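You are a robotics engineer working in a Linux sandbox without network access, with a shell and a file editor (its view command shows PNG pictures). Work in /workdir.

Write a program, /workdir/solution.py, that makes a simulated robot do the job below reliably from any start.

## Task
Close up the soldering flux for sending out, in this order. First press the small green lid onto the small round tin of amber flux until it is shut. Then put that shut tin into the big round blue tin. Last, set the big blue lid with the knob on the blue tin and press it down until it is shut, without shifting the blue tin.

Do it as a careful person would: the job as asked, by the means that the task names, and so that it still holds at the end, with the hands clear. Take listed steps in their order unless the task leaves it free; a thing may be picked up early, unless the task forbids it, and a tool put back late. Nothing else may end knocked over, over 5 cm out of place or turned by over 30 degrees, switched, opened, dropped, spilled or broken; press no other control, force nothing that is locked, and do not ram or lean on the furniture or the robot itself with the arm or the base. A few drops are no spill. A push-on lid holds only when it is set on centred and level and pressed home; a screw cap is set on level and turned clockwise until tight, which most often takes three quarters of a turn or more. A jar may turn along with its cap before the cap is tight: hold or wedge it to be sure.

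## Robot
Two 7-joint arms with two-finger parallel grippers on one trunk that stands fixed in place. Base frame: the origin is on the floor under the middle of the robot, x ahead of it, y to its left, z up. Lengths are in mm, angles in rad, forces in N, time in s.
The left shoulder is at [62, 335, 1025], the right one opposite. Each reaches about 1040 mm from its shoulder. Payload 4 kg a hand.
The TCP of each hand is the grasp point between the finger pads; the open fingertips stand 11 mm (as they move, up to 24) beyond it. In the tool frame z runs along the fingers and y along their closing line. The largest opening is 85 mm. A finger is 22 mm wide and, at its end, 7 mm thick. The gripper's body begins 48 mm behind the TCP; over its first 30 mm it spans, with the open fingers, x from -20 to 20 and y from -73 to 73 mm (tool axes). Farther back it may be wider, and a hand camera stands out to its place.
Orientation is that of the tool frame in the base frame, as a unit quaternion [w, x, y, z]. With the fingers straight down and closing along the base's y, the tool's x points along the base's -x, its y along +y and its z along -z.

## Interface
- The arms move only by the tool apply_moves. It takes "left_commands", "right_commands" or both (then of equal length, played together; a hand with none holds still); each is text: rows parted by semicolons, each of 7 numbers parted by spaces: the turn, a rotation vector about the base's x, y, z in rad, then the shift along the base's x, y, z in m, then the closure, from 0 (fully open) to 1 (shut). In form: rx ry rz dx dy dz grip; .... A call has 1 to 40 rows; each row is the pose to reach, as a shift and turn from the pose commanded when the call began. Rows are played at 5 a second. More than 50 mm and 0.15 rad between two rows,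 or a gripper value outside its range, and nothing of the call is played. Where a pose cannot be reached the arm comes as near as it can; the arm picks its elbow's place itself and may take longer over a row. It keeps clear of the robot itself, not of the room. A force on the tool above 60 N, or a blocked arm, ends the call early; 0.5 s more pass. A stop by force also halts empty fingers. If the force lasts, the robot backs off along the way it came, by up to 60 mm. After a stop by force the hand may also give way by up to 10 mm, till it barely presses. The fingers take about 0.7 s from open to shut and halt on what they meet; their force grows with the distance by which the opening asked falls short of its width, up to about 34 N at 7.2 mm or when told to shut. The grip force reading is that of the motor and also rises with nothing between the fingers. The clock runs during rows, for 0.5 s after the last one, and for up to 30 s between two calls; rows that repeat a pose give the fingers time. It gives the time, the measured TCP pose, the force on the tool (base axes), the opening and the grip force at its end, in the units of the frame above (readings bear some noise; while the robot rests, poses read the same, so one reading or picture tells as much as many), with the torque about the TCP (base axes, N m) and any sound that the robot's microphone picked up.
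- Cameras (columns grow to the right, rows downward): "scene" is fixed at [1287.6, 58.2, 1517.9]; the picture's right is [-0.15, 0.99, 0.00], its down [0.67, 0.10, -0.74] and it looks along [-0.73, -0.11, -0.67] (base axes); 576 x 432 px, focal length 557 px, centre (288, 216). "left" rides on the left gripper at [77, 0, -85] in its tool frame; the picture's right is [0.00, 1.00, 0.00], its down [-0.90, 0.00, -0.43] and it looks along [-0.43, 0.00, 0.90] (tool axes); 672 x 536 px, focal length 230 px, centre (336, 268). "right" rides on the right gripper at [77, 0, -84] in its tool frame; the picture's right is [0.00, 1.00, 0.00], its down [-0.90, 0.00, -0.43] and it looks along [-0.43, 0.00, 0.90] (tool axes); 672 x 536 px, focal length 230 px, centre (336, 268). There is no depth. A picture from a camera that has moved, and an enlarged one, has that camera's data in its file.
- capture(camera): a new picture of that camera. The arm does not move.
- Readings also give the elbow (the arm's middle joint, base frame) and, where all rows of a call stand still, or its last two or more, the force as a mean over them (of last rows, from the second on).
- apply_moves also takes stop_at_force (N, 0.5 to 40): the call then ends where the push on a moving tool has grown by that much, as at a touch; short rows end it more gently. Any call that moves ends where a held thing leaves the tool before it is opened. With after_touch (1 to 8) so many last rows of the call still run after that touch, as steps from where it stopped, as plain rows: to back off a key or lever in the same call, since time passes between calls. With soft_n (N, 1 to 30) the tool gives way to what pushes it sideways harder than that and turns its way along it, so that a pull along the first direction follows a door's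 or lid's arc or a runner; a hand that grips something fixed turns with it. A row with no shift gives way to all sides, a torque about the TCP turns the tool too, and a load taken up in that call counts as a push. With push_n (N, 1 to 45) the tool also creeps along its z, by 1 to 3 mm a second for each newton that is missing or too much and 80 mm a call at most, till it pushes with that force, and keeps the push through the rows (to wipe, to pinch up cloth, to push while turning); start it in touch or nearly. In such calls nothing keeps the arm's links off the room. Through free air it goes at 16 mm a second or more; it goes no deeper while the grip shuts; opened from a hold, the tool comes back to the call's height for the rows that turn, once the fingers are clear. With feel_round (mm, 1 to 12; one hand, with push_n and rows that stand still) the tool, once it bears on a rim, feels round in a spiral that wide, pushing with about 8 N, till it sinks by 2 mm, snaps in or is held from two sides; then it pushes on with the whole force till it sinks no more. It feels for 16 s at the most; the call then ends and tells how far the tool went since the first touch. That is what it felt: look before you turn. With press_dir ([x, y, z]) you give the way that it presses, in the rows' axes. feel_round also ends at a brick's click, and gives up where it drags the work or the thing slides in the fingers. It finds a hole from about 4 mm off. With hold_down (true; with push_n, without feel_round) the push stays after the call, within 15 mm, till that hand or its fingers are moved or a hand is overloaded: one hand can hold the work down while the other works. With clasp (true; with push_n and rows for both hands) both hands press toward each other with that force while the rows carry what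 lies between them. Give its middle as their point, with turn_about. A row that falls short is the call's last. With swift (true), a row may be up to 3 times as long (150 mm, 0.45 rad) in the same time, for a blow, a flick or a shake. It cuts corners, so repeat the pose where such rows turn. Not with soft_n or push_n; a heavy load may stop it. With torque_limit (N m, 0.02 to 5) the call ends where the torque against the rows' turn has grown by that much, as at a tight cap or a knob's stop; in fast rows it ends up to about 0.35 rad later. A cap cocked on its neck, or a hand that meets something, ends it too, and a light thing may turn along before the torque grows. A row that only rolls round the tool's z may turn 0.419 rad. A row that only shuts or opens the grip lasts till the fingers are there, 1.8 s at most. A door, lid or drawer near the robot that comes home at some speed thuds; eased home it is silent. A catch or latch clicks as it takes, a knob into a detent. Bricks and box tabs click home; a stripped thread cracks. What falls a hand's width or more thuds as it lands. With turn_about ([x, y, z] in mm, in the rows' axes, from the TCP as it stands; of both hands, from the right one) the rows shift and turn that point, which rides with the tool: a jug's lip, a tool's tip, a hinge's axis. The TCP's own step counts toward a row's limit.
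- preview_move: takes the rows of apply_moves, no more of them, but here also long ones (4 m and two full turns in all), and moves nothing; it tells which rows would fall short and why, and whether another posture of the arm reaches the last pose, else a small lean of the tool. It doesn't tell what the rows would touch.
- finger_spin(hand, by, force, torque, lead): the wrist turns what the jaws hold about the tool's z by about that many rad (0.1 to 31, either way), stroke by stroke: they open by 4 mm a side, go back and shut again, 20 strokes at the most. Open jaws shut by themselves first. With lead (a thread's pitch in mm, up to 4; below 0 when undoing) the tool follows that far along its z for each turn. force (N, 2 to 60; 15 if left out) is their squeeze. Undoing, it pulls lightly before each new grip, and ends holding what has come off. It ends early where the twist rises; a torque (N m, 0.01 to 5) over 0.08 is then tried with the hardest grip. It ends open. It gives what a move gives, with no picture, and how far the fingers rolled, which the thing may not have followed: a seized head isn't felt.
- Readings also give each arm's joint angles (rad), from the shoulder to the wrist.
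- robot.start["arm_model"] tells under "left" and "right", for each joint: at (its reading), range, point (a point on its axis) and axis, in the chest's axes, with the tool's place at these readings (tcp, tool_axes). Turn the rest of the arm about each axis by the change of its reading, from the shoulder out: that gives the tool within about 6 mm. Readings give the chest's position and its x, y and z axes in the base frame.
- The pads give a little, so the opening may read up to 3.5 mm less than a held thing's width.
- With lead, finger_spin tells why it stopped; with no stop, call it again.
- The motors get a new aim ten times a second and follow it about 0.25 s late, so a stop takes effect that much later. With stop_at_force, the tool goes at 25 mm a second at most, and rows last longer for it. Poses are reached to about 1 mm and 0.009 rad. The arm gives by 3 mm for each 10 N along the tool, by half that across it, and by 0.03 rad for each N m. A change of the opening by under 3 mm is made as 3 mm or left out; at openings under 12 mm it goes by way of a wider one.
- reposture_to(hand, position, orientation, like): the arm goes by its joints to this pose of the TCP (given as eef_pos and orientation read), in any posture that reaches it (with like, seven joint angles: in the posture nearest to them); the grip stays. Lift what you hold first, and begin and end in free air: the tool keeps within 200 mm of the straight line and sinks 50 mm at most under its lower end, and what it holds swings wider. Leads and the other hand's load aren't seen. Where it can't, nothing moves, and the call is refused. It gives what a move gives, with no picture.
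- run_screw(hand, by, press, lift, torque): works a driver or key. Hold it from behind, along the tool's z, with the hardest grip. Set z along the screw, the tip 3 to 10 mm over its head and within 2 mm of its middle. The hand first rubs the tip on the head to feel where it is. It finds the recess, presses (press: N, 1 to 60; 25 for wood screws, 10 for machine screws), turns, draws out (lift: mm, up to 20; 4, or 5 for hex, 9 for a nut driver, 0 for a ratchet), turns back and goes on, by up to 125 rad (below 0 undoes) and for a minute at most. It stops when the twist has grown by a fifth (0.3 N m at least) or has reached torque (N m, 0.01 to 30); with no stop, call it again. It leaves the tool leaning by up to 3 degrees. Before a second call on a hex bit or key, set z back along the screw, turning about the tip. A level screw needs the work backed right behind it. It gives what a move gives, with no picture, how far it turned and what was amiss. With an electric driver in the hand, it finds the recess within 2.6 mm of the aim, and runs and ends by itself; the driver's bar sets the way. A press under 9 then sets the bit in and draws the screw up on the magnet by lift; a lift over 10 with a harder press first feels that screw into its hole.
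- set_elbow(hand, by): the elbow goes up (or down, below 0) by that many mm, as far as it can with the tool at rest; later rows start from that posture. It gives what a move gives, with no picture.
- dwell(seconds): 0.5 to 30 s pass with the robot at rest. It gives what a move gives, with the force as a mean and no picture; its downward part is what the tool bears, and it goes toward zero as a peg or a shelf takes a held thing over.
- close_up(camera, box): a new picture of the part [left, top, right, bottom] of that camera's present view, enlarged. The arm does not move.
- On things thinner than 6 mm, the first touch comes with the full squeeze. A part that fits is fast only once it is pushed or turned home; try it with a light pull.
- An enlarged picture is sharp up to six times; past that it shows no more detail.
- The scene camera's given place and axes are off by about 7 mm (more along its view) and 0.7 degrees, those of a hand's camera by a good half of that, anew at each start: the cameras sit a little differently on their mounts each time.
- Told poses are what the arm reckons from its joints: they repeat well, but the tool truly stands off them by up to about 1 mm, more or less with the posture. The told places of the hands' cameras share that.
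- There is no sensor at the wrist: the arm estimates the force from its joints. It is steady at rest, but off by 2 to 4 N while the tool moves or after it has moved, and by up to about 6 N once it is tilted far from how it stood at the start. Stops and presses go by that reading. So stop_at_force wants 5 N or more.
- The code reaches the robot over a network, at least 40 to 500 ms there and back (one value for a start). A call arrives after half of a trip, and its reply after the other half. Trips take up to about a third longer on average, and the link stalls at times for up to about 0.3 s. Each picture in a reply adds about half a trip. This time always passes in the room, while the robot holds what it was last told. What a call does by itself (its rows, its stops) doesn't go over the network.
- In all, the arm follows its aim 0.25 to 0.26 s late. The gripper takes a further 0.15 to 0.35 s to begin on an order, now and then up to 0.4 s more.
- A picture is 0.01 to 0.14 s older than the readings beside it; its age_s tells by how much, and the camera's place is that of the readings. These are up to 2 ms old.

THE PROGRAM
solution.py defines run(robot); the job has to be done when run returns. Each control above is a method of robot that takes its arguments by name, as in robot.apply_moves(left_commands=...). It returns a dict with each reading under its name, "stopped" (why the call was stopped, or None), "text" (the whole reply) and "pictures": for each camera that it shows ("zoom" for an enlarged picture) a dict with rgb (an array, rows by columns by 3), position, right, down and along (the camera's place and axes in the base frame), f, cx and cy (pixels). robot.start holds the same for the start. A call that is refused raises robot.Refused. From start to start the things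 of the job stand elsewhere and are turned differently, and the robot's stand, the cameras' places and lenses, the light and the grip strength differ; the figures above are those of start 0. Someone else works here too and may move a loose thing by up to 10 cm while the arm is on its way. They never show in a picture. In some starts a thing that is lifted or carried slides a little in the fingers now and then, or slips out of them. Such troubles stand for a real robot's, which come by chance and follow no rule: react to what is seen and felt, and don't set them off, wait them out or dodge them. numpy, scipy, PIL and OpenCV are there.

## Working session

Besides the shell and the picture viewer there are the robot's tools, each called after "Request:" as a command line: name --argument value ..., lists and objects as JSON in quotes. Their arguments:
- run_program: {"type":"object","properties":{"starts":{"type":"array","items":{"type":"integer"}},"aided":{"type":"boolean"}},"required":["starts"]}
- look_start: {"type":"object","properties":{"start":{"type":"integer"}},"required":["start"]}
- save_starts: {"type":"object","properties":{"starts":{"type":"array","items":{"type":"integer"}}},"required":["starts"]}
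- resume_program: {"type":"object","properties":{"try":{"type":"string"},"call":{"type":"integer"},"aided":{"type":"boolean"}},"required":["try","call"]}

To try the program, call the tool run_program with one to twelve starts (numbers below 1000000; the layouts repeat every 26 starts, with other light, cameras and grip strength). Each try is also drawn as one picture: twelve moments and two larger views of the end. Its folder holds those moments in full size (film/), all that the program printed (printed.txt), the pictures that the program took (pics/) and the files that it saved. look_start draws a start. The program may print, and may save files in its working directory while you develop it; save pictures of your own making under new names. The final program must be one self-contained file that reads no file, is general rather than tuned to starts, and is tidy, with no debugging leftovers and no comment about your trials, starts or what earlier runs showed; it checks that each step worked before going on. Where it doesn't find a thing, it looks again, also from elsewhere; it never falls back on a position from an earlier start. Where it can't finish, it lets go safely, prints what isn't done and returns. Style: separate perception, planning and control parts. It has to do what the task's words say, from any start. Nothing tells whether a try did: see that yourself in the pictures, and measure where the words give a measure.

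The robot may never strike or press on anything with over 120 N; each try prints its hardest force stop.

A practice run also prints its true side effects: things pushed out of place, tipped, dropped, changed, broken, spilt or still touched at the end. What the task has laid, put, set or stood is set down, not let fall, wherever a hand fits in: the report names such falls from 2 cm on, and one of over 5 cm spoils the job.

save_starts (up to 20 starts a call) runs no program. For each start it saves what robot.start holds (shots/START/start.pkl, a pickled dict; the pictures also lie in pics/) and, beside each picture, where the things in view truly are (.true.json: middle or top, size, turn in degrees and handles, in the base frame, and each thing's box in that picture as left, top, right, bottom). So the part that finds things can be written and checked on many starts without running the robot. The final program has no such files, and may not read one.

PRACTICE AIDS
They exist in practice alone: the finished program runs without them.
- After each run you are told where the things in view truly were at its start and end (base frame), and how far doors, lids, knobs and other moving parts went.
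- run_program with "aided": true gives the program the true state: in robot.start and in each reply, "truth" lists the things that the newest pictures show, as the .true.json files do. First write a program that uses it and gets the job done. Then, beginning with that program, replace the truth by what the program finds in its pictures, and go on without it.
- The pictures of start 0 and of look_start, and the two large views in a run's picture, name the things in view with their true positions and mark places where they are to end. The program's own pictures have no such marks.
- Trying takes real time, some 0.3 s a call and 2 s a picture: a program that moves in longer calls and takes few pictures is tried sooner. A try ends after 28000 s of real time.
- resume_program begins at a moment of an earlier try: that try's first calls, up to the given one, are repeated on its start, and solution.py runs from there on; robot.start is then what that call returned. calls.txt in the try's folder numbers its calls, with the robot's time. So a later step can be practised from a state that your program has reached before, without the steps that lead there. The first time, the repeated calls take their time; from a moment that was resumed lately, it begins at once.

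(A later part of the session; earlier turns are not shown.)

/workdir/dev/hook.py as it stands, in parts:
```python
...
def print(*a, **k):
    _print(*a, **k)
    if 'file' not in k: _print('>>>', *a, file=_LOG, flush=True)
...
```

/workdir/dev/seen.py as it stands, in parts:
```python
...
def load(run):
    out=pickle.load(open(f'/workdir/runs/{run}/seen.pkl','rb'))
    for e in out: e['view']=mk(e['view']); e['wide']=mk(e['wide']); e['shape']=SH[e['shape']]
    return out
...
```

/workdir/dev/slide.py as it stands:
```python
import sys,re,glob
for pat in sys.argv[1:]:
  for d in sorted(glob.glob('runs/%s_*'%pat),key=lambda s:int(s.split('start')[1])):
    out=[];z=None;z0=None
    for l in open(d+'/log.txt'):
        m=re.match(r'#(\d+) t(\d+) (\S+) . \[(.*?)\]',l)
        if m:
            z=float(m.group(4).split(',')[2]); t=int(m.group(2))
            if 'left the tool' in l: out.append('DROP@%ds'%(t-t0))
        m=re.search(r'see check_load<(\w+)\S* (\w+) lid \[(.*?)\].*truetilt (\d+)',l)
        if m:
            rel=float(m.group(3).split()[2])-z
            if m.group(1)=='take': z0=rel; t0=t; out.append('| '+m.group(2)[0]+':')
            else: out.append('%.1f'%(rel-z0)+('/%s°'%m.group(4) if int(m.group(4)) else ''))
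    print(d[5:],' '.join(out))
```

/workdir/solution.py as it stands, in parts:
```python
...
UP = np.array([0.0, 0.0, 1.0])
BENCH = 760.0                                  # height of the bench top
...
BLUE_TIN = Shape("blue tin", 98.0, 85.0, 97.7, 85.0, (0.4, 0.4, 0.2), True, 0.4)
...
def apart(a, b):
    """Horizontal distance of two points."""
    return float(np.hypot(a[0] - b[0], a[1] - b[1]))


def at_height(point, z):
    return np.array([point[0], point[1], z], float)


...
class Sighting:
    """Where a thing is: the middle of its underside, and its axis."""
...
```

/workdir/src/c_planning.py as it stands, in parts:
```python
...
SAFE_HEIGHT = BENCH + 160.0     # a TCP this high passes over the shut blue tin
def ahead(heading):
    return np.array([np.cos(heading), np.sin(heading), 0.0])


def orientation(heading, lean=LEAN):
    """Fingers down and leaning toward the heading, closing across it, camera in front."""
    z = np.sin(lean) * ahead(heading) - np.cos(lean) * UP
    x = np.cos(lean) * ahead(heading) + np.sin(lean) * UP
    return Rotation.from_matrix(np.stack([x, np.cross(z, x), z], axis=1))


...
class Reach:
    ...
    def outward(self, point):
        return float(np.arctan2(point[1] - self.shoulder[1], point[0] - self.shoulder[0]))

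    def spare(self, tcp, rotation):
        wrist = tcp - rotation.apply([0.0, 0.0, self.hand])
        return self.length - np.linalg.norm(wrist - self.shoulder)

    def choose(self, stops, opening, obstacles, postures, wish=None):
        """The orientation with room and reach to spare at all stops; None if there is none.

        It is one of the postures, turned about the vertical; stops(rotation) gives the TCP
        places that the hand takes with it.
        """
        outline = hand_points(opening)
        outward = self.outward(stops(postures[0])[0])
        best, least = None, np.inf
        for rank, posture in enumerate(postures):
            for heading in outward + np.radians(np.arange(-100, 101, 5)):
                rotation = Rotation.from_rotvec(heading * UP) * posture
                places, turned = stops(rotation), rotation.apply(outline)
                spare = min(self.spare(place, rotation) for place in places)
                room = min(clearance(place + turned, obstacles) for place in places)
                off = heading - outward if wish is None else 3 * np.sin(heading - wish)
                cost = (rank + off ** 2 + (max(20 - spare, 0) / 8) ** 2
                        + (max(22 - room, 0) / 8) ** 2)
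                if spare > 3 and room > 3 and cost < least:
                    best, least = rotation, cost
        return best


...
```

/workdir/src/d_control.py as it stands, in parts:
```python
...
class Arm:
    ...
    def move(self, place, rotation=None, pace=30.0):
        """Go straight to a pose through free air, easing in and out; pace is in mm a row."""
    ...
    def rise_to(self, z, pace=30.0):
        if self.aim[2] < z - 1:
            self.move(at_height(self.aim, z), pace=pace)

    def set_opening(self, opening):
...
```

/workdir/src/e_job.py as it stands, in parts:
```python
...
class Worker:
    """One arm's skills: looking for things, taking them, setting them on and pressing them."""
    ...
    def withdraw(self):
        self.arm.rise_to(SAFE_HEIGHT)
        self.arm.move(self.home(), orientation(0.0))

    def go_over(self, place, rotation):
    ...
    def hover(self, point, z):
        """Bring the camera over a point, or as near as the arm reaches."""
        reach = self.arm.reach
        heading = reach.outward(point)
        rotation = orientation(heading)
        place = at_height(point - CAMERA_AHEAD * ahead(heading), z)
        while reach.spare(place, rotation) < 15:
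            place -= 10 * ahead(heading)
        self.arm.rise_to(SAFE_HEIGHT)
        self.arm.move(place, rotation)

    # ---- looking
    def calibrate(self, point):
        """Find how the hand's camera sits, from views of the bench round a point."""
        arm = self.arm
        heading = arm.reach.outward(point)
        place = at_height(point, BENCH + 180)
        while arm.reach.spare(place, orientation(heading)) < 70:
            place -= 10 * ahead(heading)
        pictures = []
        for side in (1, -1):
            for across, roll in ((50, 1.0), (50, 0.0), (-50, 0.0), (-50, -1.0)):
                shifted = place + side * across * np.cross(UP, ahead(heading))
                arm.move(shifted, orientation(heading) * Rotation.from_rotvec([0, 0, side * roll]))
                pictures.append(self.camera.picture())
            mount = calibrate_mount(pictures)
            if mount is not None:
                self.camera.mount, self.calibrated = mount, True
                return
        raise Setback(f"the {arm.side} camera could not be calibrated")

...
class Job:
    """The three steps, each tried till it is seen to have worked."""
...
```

Request:
run_program --starts '[2,6,8,1]' --aided true

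```text
start 2: the program ran to its end; ended at 262 s after 141 calls; force stops 0; side effects: none; picture: runs/019_start2/film.png
truly, at the start (base frame, mm): flux tin middle [811.0, -386.0, 769.0], turned 126.0 degrees; spares tin middle [728.0, 28.0, 802.0], turned -39.0 degrees; lid middle [740.0, 300.0, 777.0], turned -90.0 degrees
truly, at the end (base frame, mm): flux tin middle [731.0, -13.0, 773.0], turned 163.0 degrees; spares tin middle [728.0, 28.0, 802.0], turned -39.0 degrees; lid middle [740.0, 300.0, 777.0], turned -90.0 degrees; torch charging plug middle [688.0, -651.0, 797.0], turned -90.0 degrees; torch slider middle [631.0, -655.0, 792.0], slid to 0.0 (shut 0.0, open 7.0); yellow torch middle [649.0, -655.0, 775.0], turned -90.0 degrees; six volt battery middle [915.0, 445.0, 813.0], turned -93.0 degrees; soldering iron switch middle [649.0, -735.0, 800.0], turned to -12.0 degrees (shut -12.0, open 12.0); power strip switch middle [740.0, -735.0, 800.0], turned to 12.0 degrees (shut -12.0, open 12.0); six volt battery middle [975.0, 441.0, 813.0], turned -89.0 degrees; black meter lead middle [925.0, 283.0, 763.0]; worn power switch button middle [981.0, -528.0, 807.0], slid to -0.0 (shut 0.0, open 3.0); fan bottom plate middle [1004.0, -414.0, 787.0], turned -68.0 degrees; worn power switch middle [989.0, -514.0, 805.0], turned -118.0 degrees; soldering iron plug middle [653.0, -808.0, 810.0], turned -90.0 degrees; red battery connector middle [1011.0, -422.0, 807.0], turned -68.0 degrees
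truly, parts that move: torch slider slides from 0 (shut) to 7 (open) mm: 0 at the start, 0 to 0 on the way, 0 at the end; soldering iron switch turns from -12 (shut) to 12 (open) degrees: -12 at the start, -12 to -12 on the way, -12 at the end; power strip switch turns from -12 (shut) to 12 (open) degrees: 12 at the start, 12 to 12 on the way, 12 at the end; new power switch button slides from 0 (shut) to 3 (open) mm: -0 at the start, -0 to -0 on the way, -0 at the end; voltmeter dial turns from 0 (shut) to 90 (open) degrees: 0 at the start, 0 to 0 on the way, 0 at the end; worn power switch button slides from 0 (shut) to 3 (open) mm: -0 at the start, -0 to -0 on the way, -0 at the end; fan speed slider slides from 0 (shut) to 5 (open) mm: 0 at the start, 0 to 0 on the way, 0 at the end; night lamp slider slides from 0 (shut) to 5 (open) mm: 0 at the start, 0 to 0 on the way, 0 at the end
Setback: dropped lid at 38.
Setback: the green lid did not lie flat.
Setback: dropped tin at 40.
Not done: shutting the blue tin.

start 6: the program ran to its end; ended at 335 s after 171 calls; force stops 0; side effects: none; picture: runs/019_start6/film.png
truly, at the start (base frame, mm): flux tin middle [677.0, -160.0, 769.0], turned -24.0 degrees; spares tin middle [686.0, 69.0, 802.0], turned -80.0 degrees; lid middle [740.0, 300.0, 777.0], turned -90.0 degrees
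truly, at the end (base frame, mm): flux tin middle [696.0, 74.0, 773.0], turned -63.0 degrees; spares tin middle [686.0, 69.0, 802.0], turned -80.0 degrees; lid middle [740.0, 300.0, 777.0], turned -90.0 degrees; torch charging plug middle [688.0, -651.0, 797.0], turned -90.0 degrees; torch slider middle [631.0, -655.0, 792.0], slid to 0.0 (shut 0.0, open 7.0); yellow torch middle [649.0, -655.0, 775.0], turned -90.0 degrees; six volt battery middle [915.0, 445.0, 813.0], turned -93.0 degrees; soldering iron switch middle [649.0, -735.0, 800.0], turned to -12.0 degrees (shut -12.0, open 12.0); power strip switch middle [740.0, -735.0, 800.0], turned to 12.0 degrees (shut -12.0, open 12.0); six volt battery middle [975.0, 441.0, 813.0], turned -89.0 degrees; black meter lead middle [925.0, 283.0, 763.0]; flux tin lid middle [696.0, 74.0, 780.0], turned -109.0 degrees; worn power switch button middle [981.0, -528.0, 807.0], slid to -0.0 (shut 0.0, open 3.0); fan bottom plate middle [1004.0, -414.0, 787.0], turned -68.0 degrees; worn power switch middle [989.0, -514.0, 805.0], turned -118.0 degrees; soldering iron plug middle [653.0, -808.0, 810.0], turned -90.0 degrees
truly, parts that move: torch slider slides from 0 (shut) to 7 (open) mm: 0 at the start, 0 to 0 on the way, 0 at the end; soldering iron switch turns from -12 (shut) to 12 (open) degrees: -12 at the start, -12 to -12 on the way, -12 at the end; power strip switch turns from -12 (shut) to 12 (open) degrees: 12 at the start, 12 to 12 on the way, 12 at the end; new power switch button slides from 0 (shut) to 3 (open) mm: -0 at the start, -0 to -0 on the way, -0 at the end; voltmeter dial turns from 0 (shut) to 90 (open) degrees: 0 at the start, 0 to 0 on the way, 0 at the end; worn power switch button slides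 from 0 (shut) to 3 (open) mm: -0 at the start, -0 to -0 on the way, -0 at the end
Setback: dropped lid at 20.
Setback: the green lid did not lie flat.
Setback: the right hand was stopped on its way (out of reach).
Setback: dropped tin at 30.
Not done: shutting the blue tin.

start 8: the program ran to its end; ended at 229 s after 138 calls; force stops 0; side effects: none; picture: runs/019_start8/film.png
truly, at the start (base frame, mm): flux tin middle [757.0, -270.0, 769.0], turned 134.0 degrees; spares tin middle [733.0, 2.0, 802.0], turned -5.0 degrees; lid middle [790.0, 300.0, 777.0], turned -90.0 degrees
truly, at the end (base frame, mm): flux tin middle [743.0, 7.0, 773.0], turned 102.0 degrees; spares tin middle [733.0, 2.0, 802.0], turned -5.0 degrees; lid middle [790.0, 300.0, 777.0], turned -90.0 degrees; torch slider middle [681.0, -655.0, 792.0], slid to 0.0 (shut 0.0, open 7.0); torch charging plug middle [738.0, -651.0, 797.0], turned -90.0 degrees; yellow torch middle [699.0, -655.0, 775.0], turned -90.0 degrees; soldering iron switch middle [699.0, -735.0, 800.0], turned to -12.0 degrees (shut -12.0, open 12.0); six volt battery middle [965.0, 445.0, 813.0], turned -93.0 degrees; power strip switch middle [790.0, -735.0, 800.0], turned to 12.0 degrees (shut -12.0, open 12.0); soldering iron plug middle [703.0, -808.0, 810.0], turned -90.0 degrees
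truly, parts that move: torch slider slides from 0 (shut) to 7 (open) mm: 0 at the start, 0 to 0 on the way, 0 at the end; soldering iron switch turns from -12 (shut) to 12 (open) degrees: -12 at the start, -12 to -12 on the way, -12 at the end; power strip switch turns from -12 (shut) to 12 (open) degrees: 12 at the start, 12 to 12 on the way, 12 at the end; new power switch button slides from 0 (shut) to 3 (open) mm: -0 at the start, -0 to -0 on the way, -0 at the end; worn power switch button slides from 0 (shut) to 3 (open) mm: -0 at the start, -0 to -0 on the way, -0 at the end; voltmeter dial turns from 0 (shut) to 90 (open) degrees: 0 at the start, 0 to 0 on the way, 0 at the end
Setback: the right hand was stopped on its way (stopped in row 6 (right hand): the held thing left the tool; the commanded pose is now the measured one).
Setback: dropped tin at -10.
Not done: shutting the blue tin.

start 1: the program ran to its end; ended at 308 s after 166 calls; force stops 0; side effects: none; picture: runs/019_start1/film.png
truly, at the start (base frame, mm): flux tin middle [700.0, -266.0, 769.0], turned 166.0 degrees; spares tin middle [742.0, -35.0, 802.0], turned 162.0 degrees; lid middle [740.0, 350.0, 777.0], turned -90.0 degrees
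truly, at the end (base frame, mm): flux tin middle [751.0, -31.0, 773.0], turned 141.0 degrees; spares tin middle [742.0, -35.0, 802.0], turned 162.0 degrees; lid middle [740.0, 350.0, 777.0], turned -90.0 degrees; torch charging plug middle [688.0, -601.0, 797.0], turned -90.0 degrees; torch slider middle [631.0, -605.0, 792.0], slid to 0.0 (shut 0.0, open 7.0); yellow torch middle [649.0, -605.0, 775.0], turned -90.0 degrees; soldering iron switch middle [649.0, -685.0, 800.0], turned to -12.0 degrees (shut -12.0, open 12.0); power strip switch middle [740.0, -685.0, 800.0], turned to 12.0 degrees (shut -12.0, open 12.0); six volt battery middle [915.0, 495.0, 813.0], turned -93.0 degrees; soldering iron plug middle [653.0, -758.0, 810.0], turned -90.0 degrees; black meter lead middle [925.0, 333.0, 763.0]; power strip cord middle [845.0, -685.0, 790.0]; power strip plug middle [743.0, -758.0, 810.0], turned -90.0 degrees; six volt battery middle [975.0, 491.0, 813.0], turned -89.0 degrees; worn power switch button middle [981.0, -478.0, 807.0], slid to -0.0 (shut 0.0, open 3.0); charger lead middle [915.0, -611.0, 778.0]
truly, parts that move: torch slider slides from 0 (shut) to 7 (open) mm: 0 at the start, 0 to 0 on the way, 0 at the end; soldering iron switch turns from -12 (shut) to 12 (open) degrees: -12 at the start, -12 to -12 on the way, -12 at the end; power strip switch turns from -12 (shut) to 12 (open) degrees: 12 at the start, 12 to 12 on the way, 12 at the end; new power switch button slides from 0 (shut) to 3 (open) mm: -0 at the start, -0 to -0 on the way, -0 at the end; worn power switch button slides from 0 (shut) to 3 (open) mm: -0 at the start, -0 to -0 on the way, -0 at the end; fan speed slider slides from 0 (shut) to 5 (open) mm: 0 at the start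, 0 to 0 on the way, 0 at the end; night lamp slider slides from 0 (shut) to 5 (open) mm: 0 at the start, 0 to 0 on the way, 0 at the end
Setback: dropped lid at 3.
Setback: the green lid did not lie flat.
Setback: dropped tin at 30.
Not done: shutting the blue tin.
```

```bash
cd /workdir; grep -n "out of reach" -B7 -A3 runs/019_start6/log.txt | sed -e 's/  */ /g' -e 's/ F \[[^]]*\]//' | cut -c1-230 | head -16; python3 - <<'E'
import pickle,glob
st=pickle.load(open(sorted(glob.glob('/workdir/shots/*/start.pkl'))[0],'rb'))
print(st['arm_model']['right']['range'])
E
grep -h "left the tool" -B1 runs/019_start8/log.txt | cut -c1-120
```

```text
47-#57 t120 recover<_jr r [648.8, -168.7, 783.4] w 57.9 j [1.7, 0.0, 0.2, -0.0] 
48-#58 t122 move<rise_to<go_over r [649.2, -168.9, 812.3] w 57.9 j [1.7, 0.0, 0.2, -0.0] 
49-#59 t127 move<go_over<travel r [828.4, -252.1, 811.3] w 57.9 j [0.3, -0.0, 1.4, 0.0] 
50-#60 t129 move<travel<set_back r [828.4, -252.1, 796.7] w 57.9 j [0.3, -0.0, 1.3, 0.0] 
51-#61 t131 lower_until_touch<set_back<recover r [828.9, -251.7, 782.6] w 57.9 j [0.3, -0.0, 1.3, 0.0] ['touch']
52-#62 t134 set_opening<let_go<recover r [828.9, -251.7, 782.6] w 69.6 j [0.3, -0.0, 1.3, 0.0] 
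53-#63 t136 move<rise_to<let_go r [828.3, -251.6, 827.3] w 69.6 j [0.2, -0.0, 1.4, 0.0] 
54:#64 t137 move<rise_to<recover r [827.4, -251.6, 861.9] w 69.6 j [0.0, -0.1, 1.6, 0.0] ['right hand out of reach, approached as far as the arm can: row 3 (row 3: joint 4 at its end (1 is at the shoul']
55:#65 t139 move<rise_to<hover r [825.1, -251.7, 881.5] w 69.6 j [0.0, -0.1, 1.6, 0.0] ['right hand out of reach, approached as far as the arm can: row 3 (row 3: joint 4 at its end (1 is at the shoul']
56:>>> Setback: the right hand was stopped on its way (out of reach).
57-#66 t140 recover<_jr r [825.1, -251.7, 881.1] w 69.6 j [0.0, -0.1, 1.6, 0.0] 
58:#67 t142 move<rise_to<recover r [823.0, -251.4, 900.1] w 69.6 j [0.0, -0.2, 1.6, 0.0] ['right hand out of reach, approached as far as the arm can: row 3 (row 3: joint 4 at its end (1 is at the shoul']
59-#68 t145 move<rise_to<withdraw r [820.5, -251.9, 918.6] w 69.6 j [0.0, -0.3, 1.6, 0.0] 
60-#69 t149 move<withdraw<places_to_look r [619.9, -419.8, 1010.0] w 69.6 j [1.6, -0.4, 0.8, 0.5] 
61-#71 t156 move<hover<search r [664.2, 52.5, 919.0] w 69.6 j [1.2, -0.4, 0.8, 0.2] 
[[-3.05433, 3.05433], [-2.19911, 2.19911], [-3.05433, 3.05433], [0.03491, 2.53073], [-3.05433, 3.05433], [-2.04204, 2.04204], [-3.05433, 3.05433]]
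   see check_load<take<shut_flux_tin green lid [ 880.5  -250.99  760.78] tilt 0.0 sup 0.92 err [0.5  0.01 0.78] truetilt
#33 t67 move<rise_to<go_over r [880.6, -250.3, 822.1] F [-1.1, 2.0, -0.3] w 46.5 j [0.6, 0.7, 0.9, -0.2]  ['stopped in r
>>> Setback: the right hand was stopped on its way (stopped in row 6 (right hand): the held thing left the tool; the com
```

```bash
cd /workdir; python3 - <<'E'
def sub(f,a,b):
    s=open(f).read(); assert s.count(a)==1,(f,a,s.count(a)); open(f,'w').write(s.replace(a,b))
J='src/e_job.py'; C='src/c_planning.py'; D='src/d_control.py'
sub(C,'''    def choose(self, stops''','''    def drawn_in(self, tcp, rotation, spare):
        """The place, drawn level toward the shoulder till the arm has that much to spare."""
        inward = -ahead(self.outward(tcp))
        for distance in np.arange(0.0, 500.0, 2.0):
            if self.spare(tcp + distance * inward, rotation) >= spare:
                break
        return tcp + distance * inward

    def choose(self, stops''')
sub(D,'''            self.move(at_height(self.aim, z), pace=pace)
''','''            self.move(self.reach.drawn_in(at_height(self.aim, z), self.aim_rotation, 3.0), pace=pace)
''')
sub(J,'''        while reach.spare(place, rotation) < 15:
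            place -= 10 * ahead(heading)
        self.arm.rise_to(SAFE_HEIGHT)
        self.arm.move(place, rotation)
''','''        self.arm.rise_to(SAFE_HEIGHT)
        self.arm.move(reach.drawn_in(place, rotation, 15.0), rotation)
''')
sub(J,'''        place = at_height(point, BENCH + 180)
        while arm.reach.spare(place, orientation(heading)) < 70:
            place -= 10 * ahead(heading)
''','''        place = arm.reach.drawn_in(at_height(point, BENCH + 180), orientation(heading), 74.0)
''')
E
cat > dev/exp_move.py <<'E'

# ---- experiment: things are not where they were last seen (as if moved while the arm is on its way)
_rng = []; _cnt = {}
def _spoil(known, shape, tag):
    if not _rng: _rng.append(np.random.default_rng(int(abs(_TRUE['spares tin']['centre'][0] * 7 + _TRUE['spares tin']['centre'][1]))))
    _cnt[tag] = _cnt.get(tag, 0) + 1
    if _cnt[tag] > 1 or shape not in known: return
    for _ in range(200):
        d = _rng[0].uniform(30, 100) * ahead(_rng[0].uniform(0, 6.28)); f = known[shape].foot + d
        ok = all(apart(f, s.foot) > k.radius + shape.radius + 25 for k, s in known.items() if k is not shape and apart(s.foot, known[shape].foot) > 15)
        if ok and 600 < f[0] < 850:
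            old = known[shape].foot
            for k in list(known):
                if apart(known[k].foot, old) < 15: known[k] = Sighting(known[k].foot + d, UP)
            print('spoilt', tag, d.round(0)[:2]); return
_ap = Worker.approach
def _a(self, shape, *a, **k):
    _spoil(self.known, shape, shape.name + ' ' + _inspect.stack(0)[1].function + ' ' + _inspect.stack(0)[2].function)
    return _ap(self, shape, *a, **k)
Worker.approach = _a
_hold = Worker.hold_over
def _h(self, tin_shape, aside):
    _spoil(self.known, tin_shape, 'hold ' + tin_shape.name)
    return _hold(self, tin_shape, aside)
Worker.hold_over = _h
_pack = Job.lower_into_blue_tin
def _p(self):
    _spoil(self.known, BLUE_TIN, 'pack')
    return _pack(self)
Job.lower_into_blue_tin = _p
ATTEMPTS = 6
E
dev/build.sh; cat dev/exp_move.py >> solution.py
```

```text
1210 solution.py
```

Request:
run_program --starts '[35,37,38,52]' --aided true

```text
start 35: the program ran to its end; ended at 326 s after 172 calls; force stops 0; side effects: none; picture: runs/020_start35/film.png
truly, at the start (base frame, mm): flux tin middle [655.0, -208.0, 769.0], turned -79.0 degrees; spares tin middle [693.0, 39.0, 802.0], turned 96.0 degrees; lid middle [740.0, 300.0, 777.0], turned -90.0 degrees
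truly, at the end (base frame, mm): spares tin middle [693.0, 39.0, 802.0], turned 96.0 degrees; lid middle [693.0, 39.0, 849.0], turned -112.0 degrees; torch charging plug middle [688.0, -651.0, 797.0], turned -90.0 degrees; torch slider middle [631.0, -655.0, 792.0], slid to 0.0 (shut 0.0, open 7.0); yellow torch middle [649.0, -655.0, 775.0], turned -90.0 degrees; six volt battery middle [915.0, 445.0, 813.0], turned -93.0 degrees; soldering iron switch middle [649.0, -735.0, 800.0], turned to -12.0 degrees (shut -12.0, open 12.0); power strip switch middle [741.0, -735.0, 800.0], turned to 12.0 degrees (shut -12.0, open 12.0); six volt battery middle [975.0, 441.0, 813.0], turned -89.0 degrees; black meter lead middle [925.0, 283.0, 763.0]; worn power switch button middle [981.0, -528.0, 807.0], slid to -0.0 (shut 0.0, open 3.0); fan bottom plate middle [1004.0, -414.0, 787.0], turned -68.0 degrees; worn power switch middle [989.0, -514.0, 805.0], turned -118.0 degrees; soldering iron plug middle [653.0, -808.0, 810.0], turned -90.0 degrees; red battery connector middle [1011.0, -422.0, 807.0], turned -68.0 degrees; power strip cord middle [845.0, -735.0, 790.0]
truly, parts that move: torch slider slides from 0 (shut) to 7 (open) mm: 0 at the start, 0 to 0 on the way, 0 at the end; soldering iron switch turns from -12 (shut) to 12 (open) degrees: -12 at the start, -12 to -12 on the way, -12 at the end; power strip switch turns from -12 (shut) to 12 (open) degrees: 12 at the start, 12 to 12 on the way, 12 at the end; new power switch button slides from 0 (shut) to 3 (open) mm: -0 at the start, -0 to -0 on the way, -0 at the end; worn power switch button slides from 0 (shut) to 3 (open) mm: -0 at the start, -0 to -0 on the way, -0 at the end; voltmeter dial turns from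 0 (shut) to 90 (open) degrees: 0 at the start, 0 to 0 on the way, 0 at the end
spoilt green lid take shut_flux_tin [-63.  -2.]
spoilt hold flux tin [-27.  87.]
spoilt green lid press_home shut_flux_tin [ 27. -31.]
spoilt green lid take lift_flux_tin [13. 64.]
spoilt pack [ 48. -53.]
spoilt blue lid take shut_blue_tin [49.  1.]
spoilt hold blue tin [ 8. 50.]
spoilt blue lid press_home shut_blue_tin [12. 75.]
All three steps are done.

start 37: the program ran to its end; ended at 299 s after 174 calls; force stops 0; side effects: none; picture: runs/020_start37/film.png
truly, at the start (base frame, mm): flux tin middle [590.0, -119.0, 769.0], turned -54.0 degrees; spares tin middle [680.0, 49.0, 802.0], turned 81.0 degrees; lid middle [690.0, 300.0, 777.0], turned -90.0 degrees
truly, at the end (base frame, mm): spares tin middle [680.0, 49.0, 802.0], turned 81.0 degrees; lid middle [680.0, 49.0, 849.0], turned -111.0 degrees; torch charging plug middle [638.0, -651.0, 797.0], turned -90.0 degrees; six volt battery middle [865.0, 445.0, 813.0], turned -93.0 degrees; torch slider middle [581.0, -655.0, 792.0], slid to 0.0 (shut 0.0, open 7.0); yellow torch middle [599.0, -655.0, 775.0], turned -90.0 degrees; six volt battery middle [925.0, 441.0, 813.0], turned -89.0 degrees; black meter lead middle [875.0, 283.0, 763.0]; soldering iron switch middle [599.0, -735.0, 800.0], turned to -12.0 degrees (shut -12.0, open 12.0); worn power switch button middle [931.0, -528.0, 807.0], slid to -0.0 (shut 0.0, open 3.0); power strip switch middle [691.0, -735.0, 800.0], turned to 12.0 degrees (shut -12.0, open 12.0); fan bottom plate middle [954.0, -414.0, 787.0], turned -68.0 degrees; worn power switch middle [939.0, -514.0, 805.0], turned -118.0 degrees; red battery connector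 middle [961.0, -422.0, 807.0], turned -68.0 degrees; red battery wire middle [973.0, -410.0, 815.0]; black battery wire middle [961.0, -388.0, 796.0]
truly, parts that move: voltmeter dial turns from 0 (shut) to 90 (open) degrees: 0 at the start, 0 to 0 on the way, 0 at the end; torch slider slides from 0 (shut) to 7 (open) mm: 0 at the start, 0 to 0 on the way, 0 at the end; soldering iron switch turns from -12 (shut) to 12 (open) degrees: -12 at the start, -12 to -12 on the way, -12 at the end; power strip switch turns from -12 (shut) to 12 (open) degrees: 12 at the start, 12 to 12 on the way, 12 at the end; new power switch button slides from 0 (shut) to 3 (open) mm: -0 at the start, -0 to -0 on the way, -0 at the end; brass wool slides from 0 (shut) to 11 (open) mm: -0 at the start, -0 to -0 on the way, -0 at the end; worn power switch button slides from 0 (shut) to 3 (open) mm: -0 at the start, -0 to -0 on the way, -0 at the end
spoilt green lid take shut_flux_tin [-71.  69.]
spoilt hold flux tin [49. 23.]
spoilt green lid press_home shut_flux_tin [ 30. -15.]
spoilt pack [71. 16.]
spoilt blue lid take shut_blue_tin [-58.   4.]
spoilt hold blue tin [90. 17.]
spoilt blue lid press_home shut_blue_tin [-70.  18.]
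All three steps are done.

start 38: the program ran to its end; ended at 405 s after 247 calls; force stops 0; side effects: none; picture: runs/020_start38/film.png
truly, at the start (base frame, mm): flux tin middle [598.0, -202.0, 769.0], turned 19.0 degrees; spares tin middle [655.0, 0.0, 802.0], turned -87.0 degrees; lid middle [690.0, 300.0, 777.0], turned -90.0 degrees
truly, at the end (base frame, mm): spares tin middle [655.0, -1.0, 802.0], turned -86.0 degrees; lid middle [655.0, -1.0, 848.0], turned -117.0 degrees; torch charging plug middle [638.0, -651.0, 797.0], turned -90.0 degrees; six volt battery middle [865.0, 445.0, 813.0], turned -93.0 degrees; torch slider middle [581.0, -655.0, 792.0], slid to 0.0 (shut 0.0, open 7.0); yellow torch middle [599.0, -655.0, 775.0], turned -90.0 degrees; black meter lead middle [875.0, 283.0, 763.0]; soldering iron switch middle [599.0, -735.0, 800.0], turned to -12.0 degrees (shut -12.0, open 12.0); power strip switch middle [690.0, -735.0, 800.0], turned to 12.0 degrees (shut -12.0, open 12.0); worn power switch button middle [931.0, -528.0, 807.0], slid to -0.0 (shut 0.0, open 3.0); fan bottom plate middle [954.0, -414.0, 787.0], turned -68.0 degrees; worn power switch middle [939.0, -514.0, 805.0], turned -118.0 degrees; red battery connector middle [961.0, -422.0, 807.0], turned -68.0 degrees; red battery wire middle [973.0, -410.0, 815.0]; black battery wire middle [961.0, -389.0, 796.0]; fan control board middle [969.0, -479.0, 807.0], turned -118.0 degrees
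truly, parts that move: voltmeter dial turns from 0 (shut) to 90 (open) degrees: 0 at the start, 0 to 0 on the way, 0 at the end; torch slider slides from 0 (shut) to 7 (open) mm: 0 at the start, 0 to 0 on the way, 0 at the end; soldering iron switch turns from -12 (shut) to 12 (open) degrees: -12 at the start, -12 to -12 on the way, -12 at the end; power strip switch turns from -12 (shut) to 12 (open) degrees: 12 at the start, 12 to 12 on the way, 12 at the end; new power switch button slides from 0 (shut) to 3 (open) mm: -0 at the start, -0 to -0 on the way, -0 at the end; worn power switch button slides from 0 (shut) to 3 (open) mm: -0 at the start, -0 to -0 on the way, -0 at the end; brass wool slides from 0 (shut) to 11 (open) mm: -0 at the start, -0 to -0 on the way, -0 at the end
spoilt green lid take shut_flux_tin [54.  2.]
spoilt hold flux tin [ 30. -45.]
spoilt green lid press_home shut_flux_tin [60. 36.]
spoilt green lid take lift_flux_tin [ 30. -84.]
spoilt pack [-24. -68.]
spoilt blue lid take shut_blue_tin [-40. -14.]
spoilt hold blue tin [ 4. 99.]
Setback: the blue lid has turned in the fingers.
Setback: the blue lid has turned in the fingers.
spoilt blue lid press_home shut_blue_tin [ 67. -26.]
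All three steps are done.

start 52: the program ran to its end; ended at 350 s after 177 calls; force stops 0; side effects: none; picture: runs/020_start52/film.png
truly, at the start (base frame, mm): flux tin middle [690.0, -241.0, 769.0], turned 52.0 degrees; spares tin middle [711.0, -64.0, 802.0], turned 17.0 degrees; lid middle [740.0, 250.0, 777.0], turned -90.0 degrees
truly, at the end (base frame, mm): spares tin middle [711.0, -64.0, 802.0], turned 17.0 degrees; lid middle [711.0, -64.0, 849.0], turned -115.0 degrees; six volt battery middle [915.0, 395.0, 813.0], turned -93.0 degrees; torch charging plug middle [688.0, -701.0, 797.0], turned -90.0 degrees; torch slider middle [631.0, -705.0, 792.0], slid to 0.0 (shut 0.0, open 7.0); yellow torch middle [649.0, -705.0, 775.0], turned -90.0 degrees; six volt battery middle [975.0, 391.0, 813.0], turned -89.0 degrees; soldering iron switch middle [649.0, -785.0, 800.0], turned to -12.0 degrees (shut -12.0, open 12.0); black meter lead middle [925.0, 233.0, 763.0]; fan bottom plate middle [1004.0, -464.0, 787.0], turned -68.0 degrees; power strip switch middle [740.0, -785.0, 800.0], turned to 12.0 degrees (shut -12.0, open 12.0); worn power switch button middle [981.0, -578.0, 807.0], slid to -0.0 (shut 0.0, open 3.0); worn power switch middle [989.0, -564.0, 805.0], turned -118.0 degrees; black battery wire middle [1011.0, -439.0, 796.0]
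truly, parts that move: torch slider slides from 0 (shut) to 7 (open) mm: 0 at the start, 0 to 0 on the way, 0 at the end; soldering iron switch turns from -12 (shut) to 12 (open) degrees: -12 at the start, -12 to -12 on the way, -12 at the end; power strip switch turns from -12 (shut) to 12 (open) degrees: 12 at the start, 12 to 12 on the way, 12 at the end; new power switch button slides from 0 (shut) to 3 (open) mm: -0 at the start, -0 to -0 on the way, -0 at the end; worn power switch button slides from 0 (shut) to 3 (open) mm: -0 at the start, -0 to -0 on the way, -0 at the end; voltmeter dial turns from 0 (shut) to 90 (open) degrees: 0 at the start, 0 to 0 on the way, 0 at the end; brass wool slides from 0 (shut) to 11 (open) mm: -0 at the start, -0 to -0 on the way, -0 at the end
spoilt green lid take shut_flux_tin [-18. -35.]
spoilt hold flux tin [-42.   1.]
spoilt green lid press_home shut_flux_tin [-35. -72.]
spoilt green lid take lift_flux_tin [-37.  34.]
spoilt pack [-92.  -0.]
spoilt blue lid take shut_blue_tin [ 23. -83.]
spoilt hold blue tin [20. 45.]
spoilt blue lid press_home shut_blue_tin [ 53. -83.]
All three steps are done.
```

```bash
cd /workdir; python3 dev/slide.py 020 016 | cut -c1-200; awk '/set_opening<take<shut_blue/{f=1} f' runs/020_start38/log.txt | grep "take\|hold_over\|>>>\|go_over" | sed -e 's/ j \[[^]]*\]//' -e 's/  */ /g' -e 's/shut_blue_tin/SB/; s/lower_until_touch/lower/' | cut -c1-130 | head -36
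```

```text
020_start35 | g: 0.3 | g: -0.2 | b: 0.1
020_start37 | g: 0.1 | g: -0.2 | b: 0.5
020_start38 | g: 0.2 | g: 0.4 | b: -2.7/8° | b: -1.4/7° | b: 0.1
020_start52 | g: 0.5 | g: 0.1 | b: -0.1
016_start0 | b: | b:
016_start2 | b: | b: | b: 0.2
016_start5 | b: | b: | b: 0.2
016_start6 | b: | b: | b: -0.2
016_start7 | b: DROP@3s | b: 0.0
016_start8 | b: | b: -0.0
#142 t234 set_opening<take<SB l [686.0, 301.1, 804.6] F [-0.7, 0.9, -0.8] w 20.9 
 see check_load<take<SB blue lid [687.64 302.2 760.95] tilt 0.0 sup 0.69 err [-2.36 1.2 0.95] truetilt 0
>>> spoilt hold blue tin [ 4. 99.]
#145 t237 move<rise_to<go_over l [685.5, 300.7, 910.6] F [0.3, -0.5, -1.4] w 20.9 
#146 t240 move<go_over<travel l [671.1, 240.1, 910.1] F [0.5, -0.8, -2.4] w 20.5 
 see look<hold_over<_h blue tin [652.72 0.57 760.56] tilt 0.0 sup 0.51 err [-2.28 0.57 1.06] truetilt 0
#149 t243 move<go_over<travel l [666.5, 139.4, 910.7] F [-0.3, -0.5, -1.2] w 20.5 
 see look<hold_over<_h blue tin [652.74 0.89 760.73] tilt 0.0 sup 0.71 err [-2.26 0.89 1.23] truetilt 0
#152 t247 move<hold_over<_h l [650.7, 0.6, 910.5] F [-1.0, -2.1, -2.4] w 20.5 
 see check_load<load_is_level<hold_over blue lid [652.72 4.95 864.19] tilt 8.1 sup 0.68 err [-1.28 3.95 1.19] truetilt 8
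>>> Setback: the blue lid has turned in the fingers.
#156 t249 move<rise_to<go_over l [651.0, 0.5, 918.7] F [-1.1, -2.5, -2.1] w 20.5 
#157 t256 move<go_over<travel l [687.8, 302.4, 918.4] F [-0.6, -1.5, -1.1] w 20.5 
#168 t276 move<go_over<travel l [685.9, 301.1, 919.3] F [-1.2, -0.8, -1.0] w 46.0 
#173 t284 lower<take<SB l [686.0, 301.2, 802.0] F [-0.5, -0.7, 0.4] w 46.0 ['touch']
#174 t285 move<take<SB l [685.9, 301.0, 804.4] F [-0.2, 0.1, 0.1] w 46.0 
#175 t288 set_opening<take<SB l [685.8, 300.7, 804.4] F [0.0, -1.4, 0.7] w 21.3 
 see check_load<take<SB blue lid [687.63 301.35 761.2 ] tilt 0.0 sup 0.69 err [-2.37 1.35 1.2 ] truetilt 0
#178 t291 move<rise_to<go_over l [685.9, 300.4, 910.5] F [-1.2, -1.4, -1.3] w 21.3 
#179 t295 move<go_over<travel l [666.9, 141.3, 910.2] F [0.1, -1.5, -1.6] w 20.5 
 see look<hold_over<_h blue tin [652.8 1.25 760.39] tilt 0.0 sup 0.65 err [-2.2 1.25 0.89] truetilt 0
#182 t299 move<hold_over<_h l [651.1, 1.2, 909.3] F [-0.3, -1.5, -1.7] w 20.5 
 see check_load<load_is_level<hold_over blue lid [650.41 -1.57 864.73] tilt 7.0 sup 0.69 err [-2.59 -0.57 1.73] truetilt 7
>>> Setback: the blue lid has turned in the fingers.
#186 t306 move<go_over<travel l [687.1, 298.0, 910.1] F [-0.7, 0.2, -2.4] w 20.5 
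#197 t327 move<go_over<travel l [685.9, 300.4, 919.9] F [-1.1, -1.5, -0.4] w 46.0 
#202 t335 lower<take<SB l [686.0, 300.7, 802.2] F [-0.2, -1.0, 2.0] w 46.0 ['touch']
#203 t336 move<take<SB l [685.8, 300.5, 804.2] F [-0.2, -0.3, 0.4] w 46.0 
#204 t338 set_opening<take<SB l [685.7, 300.6, 804.2] F [-0.3, 0.2, -0.6] w 21.3 
 see check_load<take<SB blue lid [687.77 301.35 761.02] tilt 0.0 sup 0.69 err [-2.23 1.35 1.02] truetilt 0
#207 t342 move<rise_to<go_over l [686.0, 301.1, 910.5] F [-0.3, -1.4, -2.2] w 21.3 
#208 t346 move<go_over<travel l [666.4, 140.5, 909.4] F [0.0, -2.2, -2.1] w 21.3 
 see look<hold_over<_h blue tin [652.72 0.87 760.42] tilt 0.0 sup 0.68 err [-2.28 0.87 0.92] truetilt 0
#211 t350 move<hold_over<_h l [650.6, 1.1, 909.6] F [-0.8, -0.7, -1.1] w 21.3 
 see check_load<load_is_level<hold_over blue lid [652.21 1.29 866.55] tilt 0.0 sup 0.70 err [-1.79 2.29 1.55] truetilt 0
>>> spoilt blue lid press_home SB [ 67. -26.]
```

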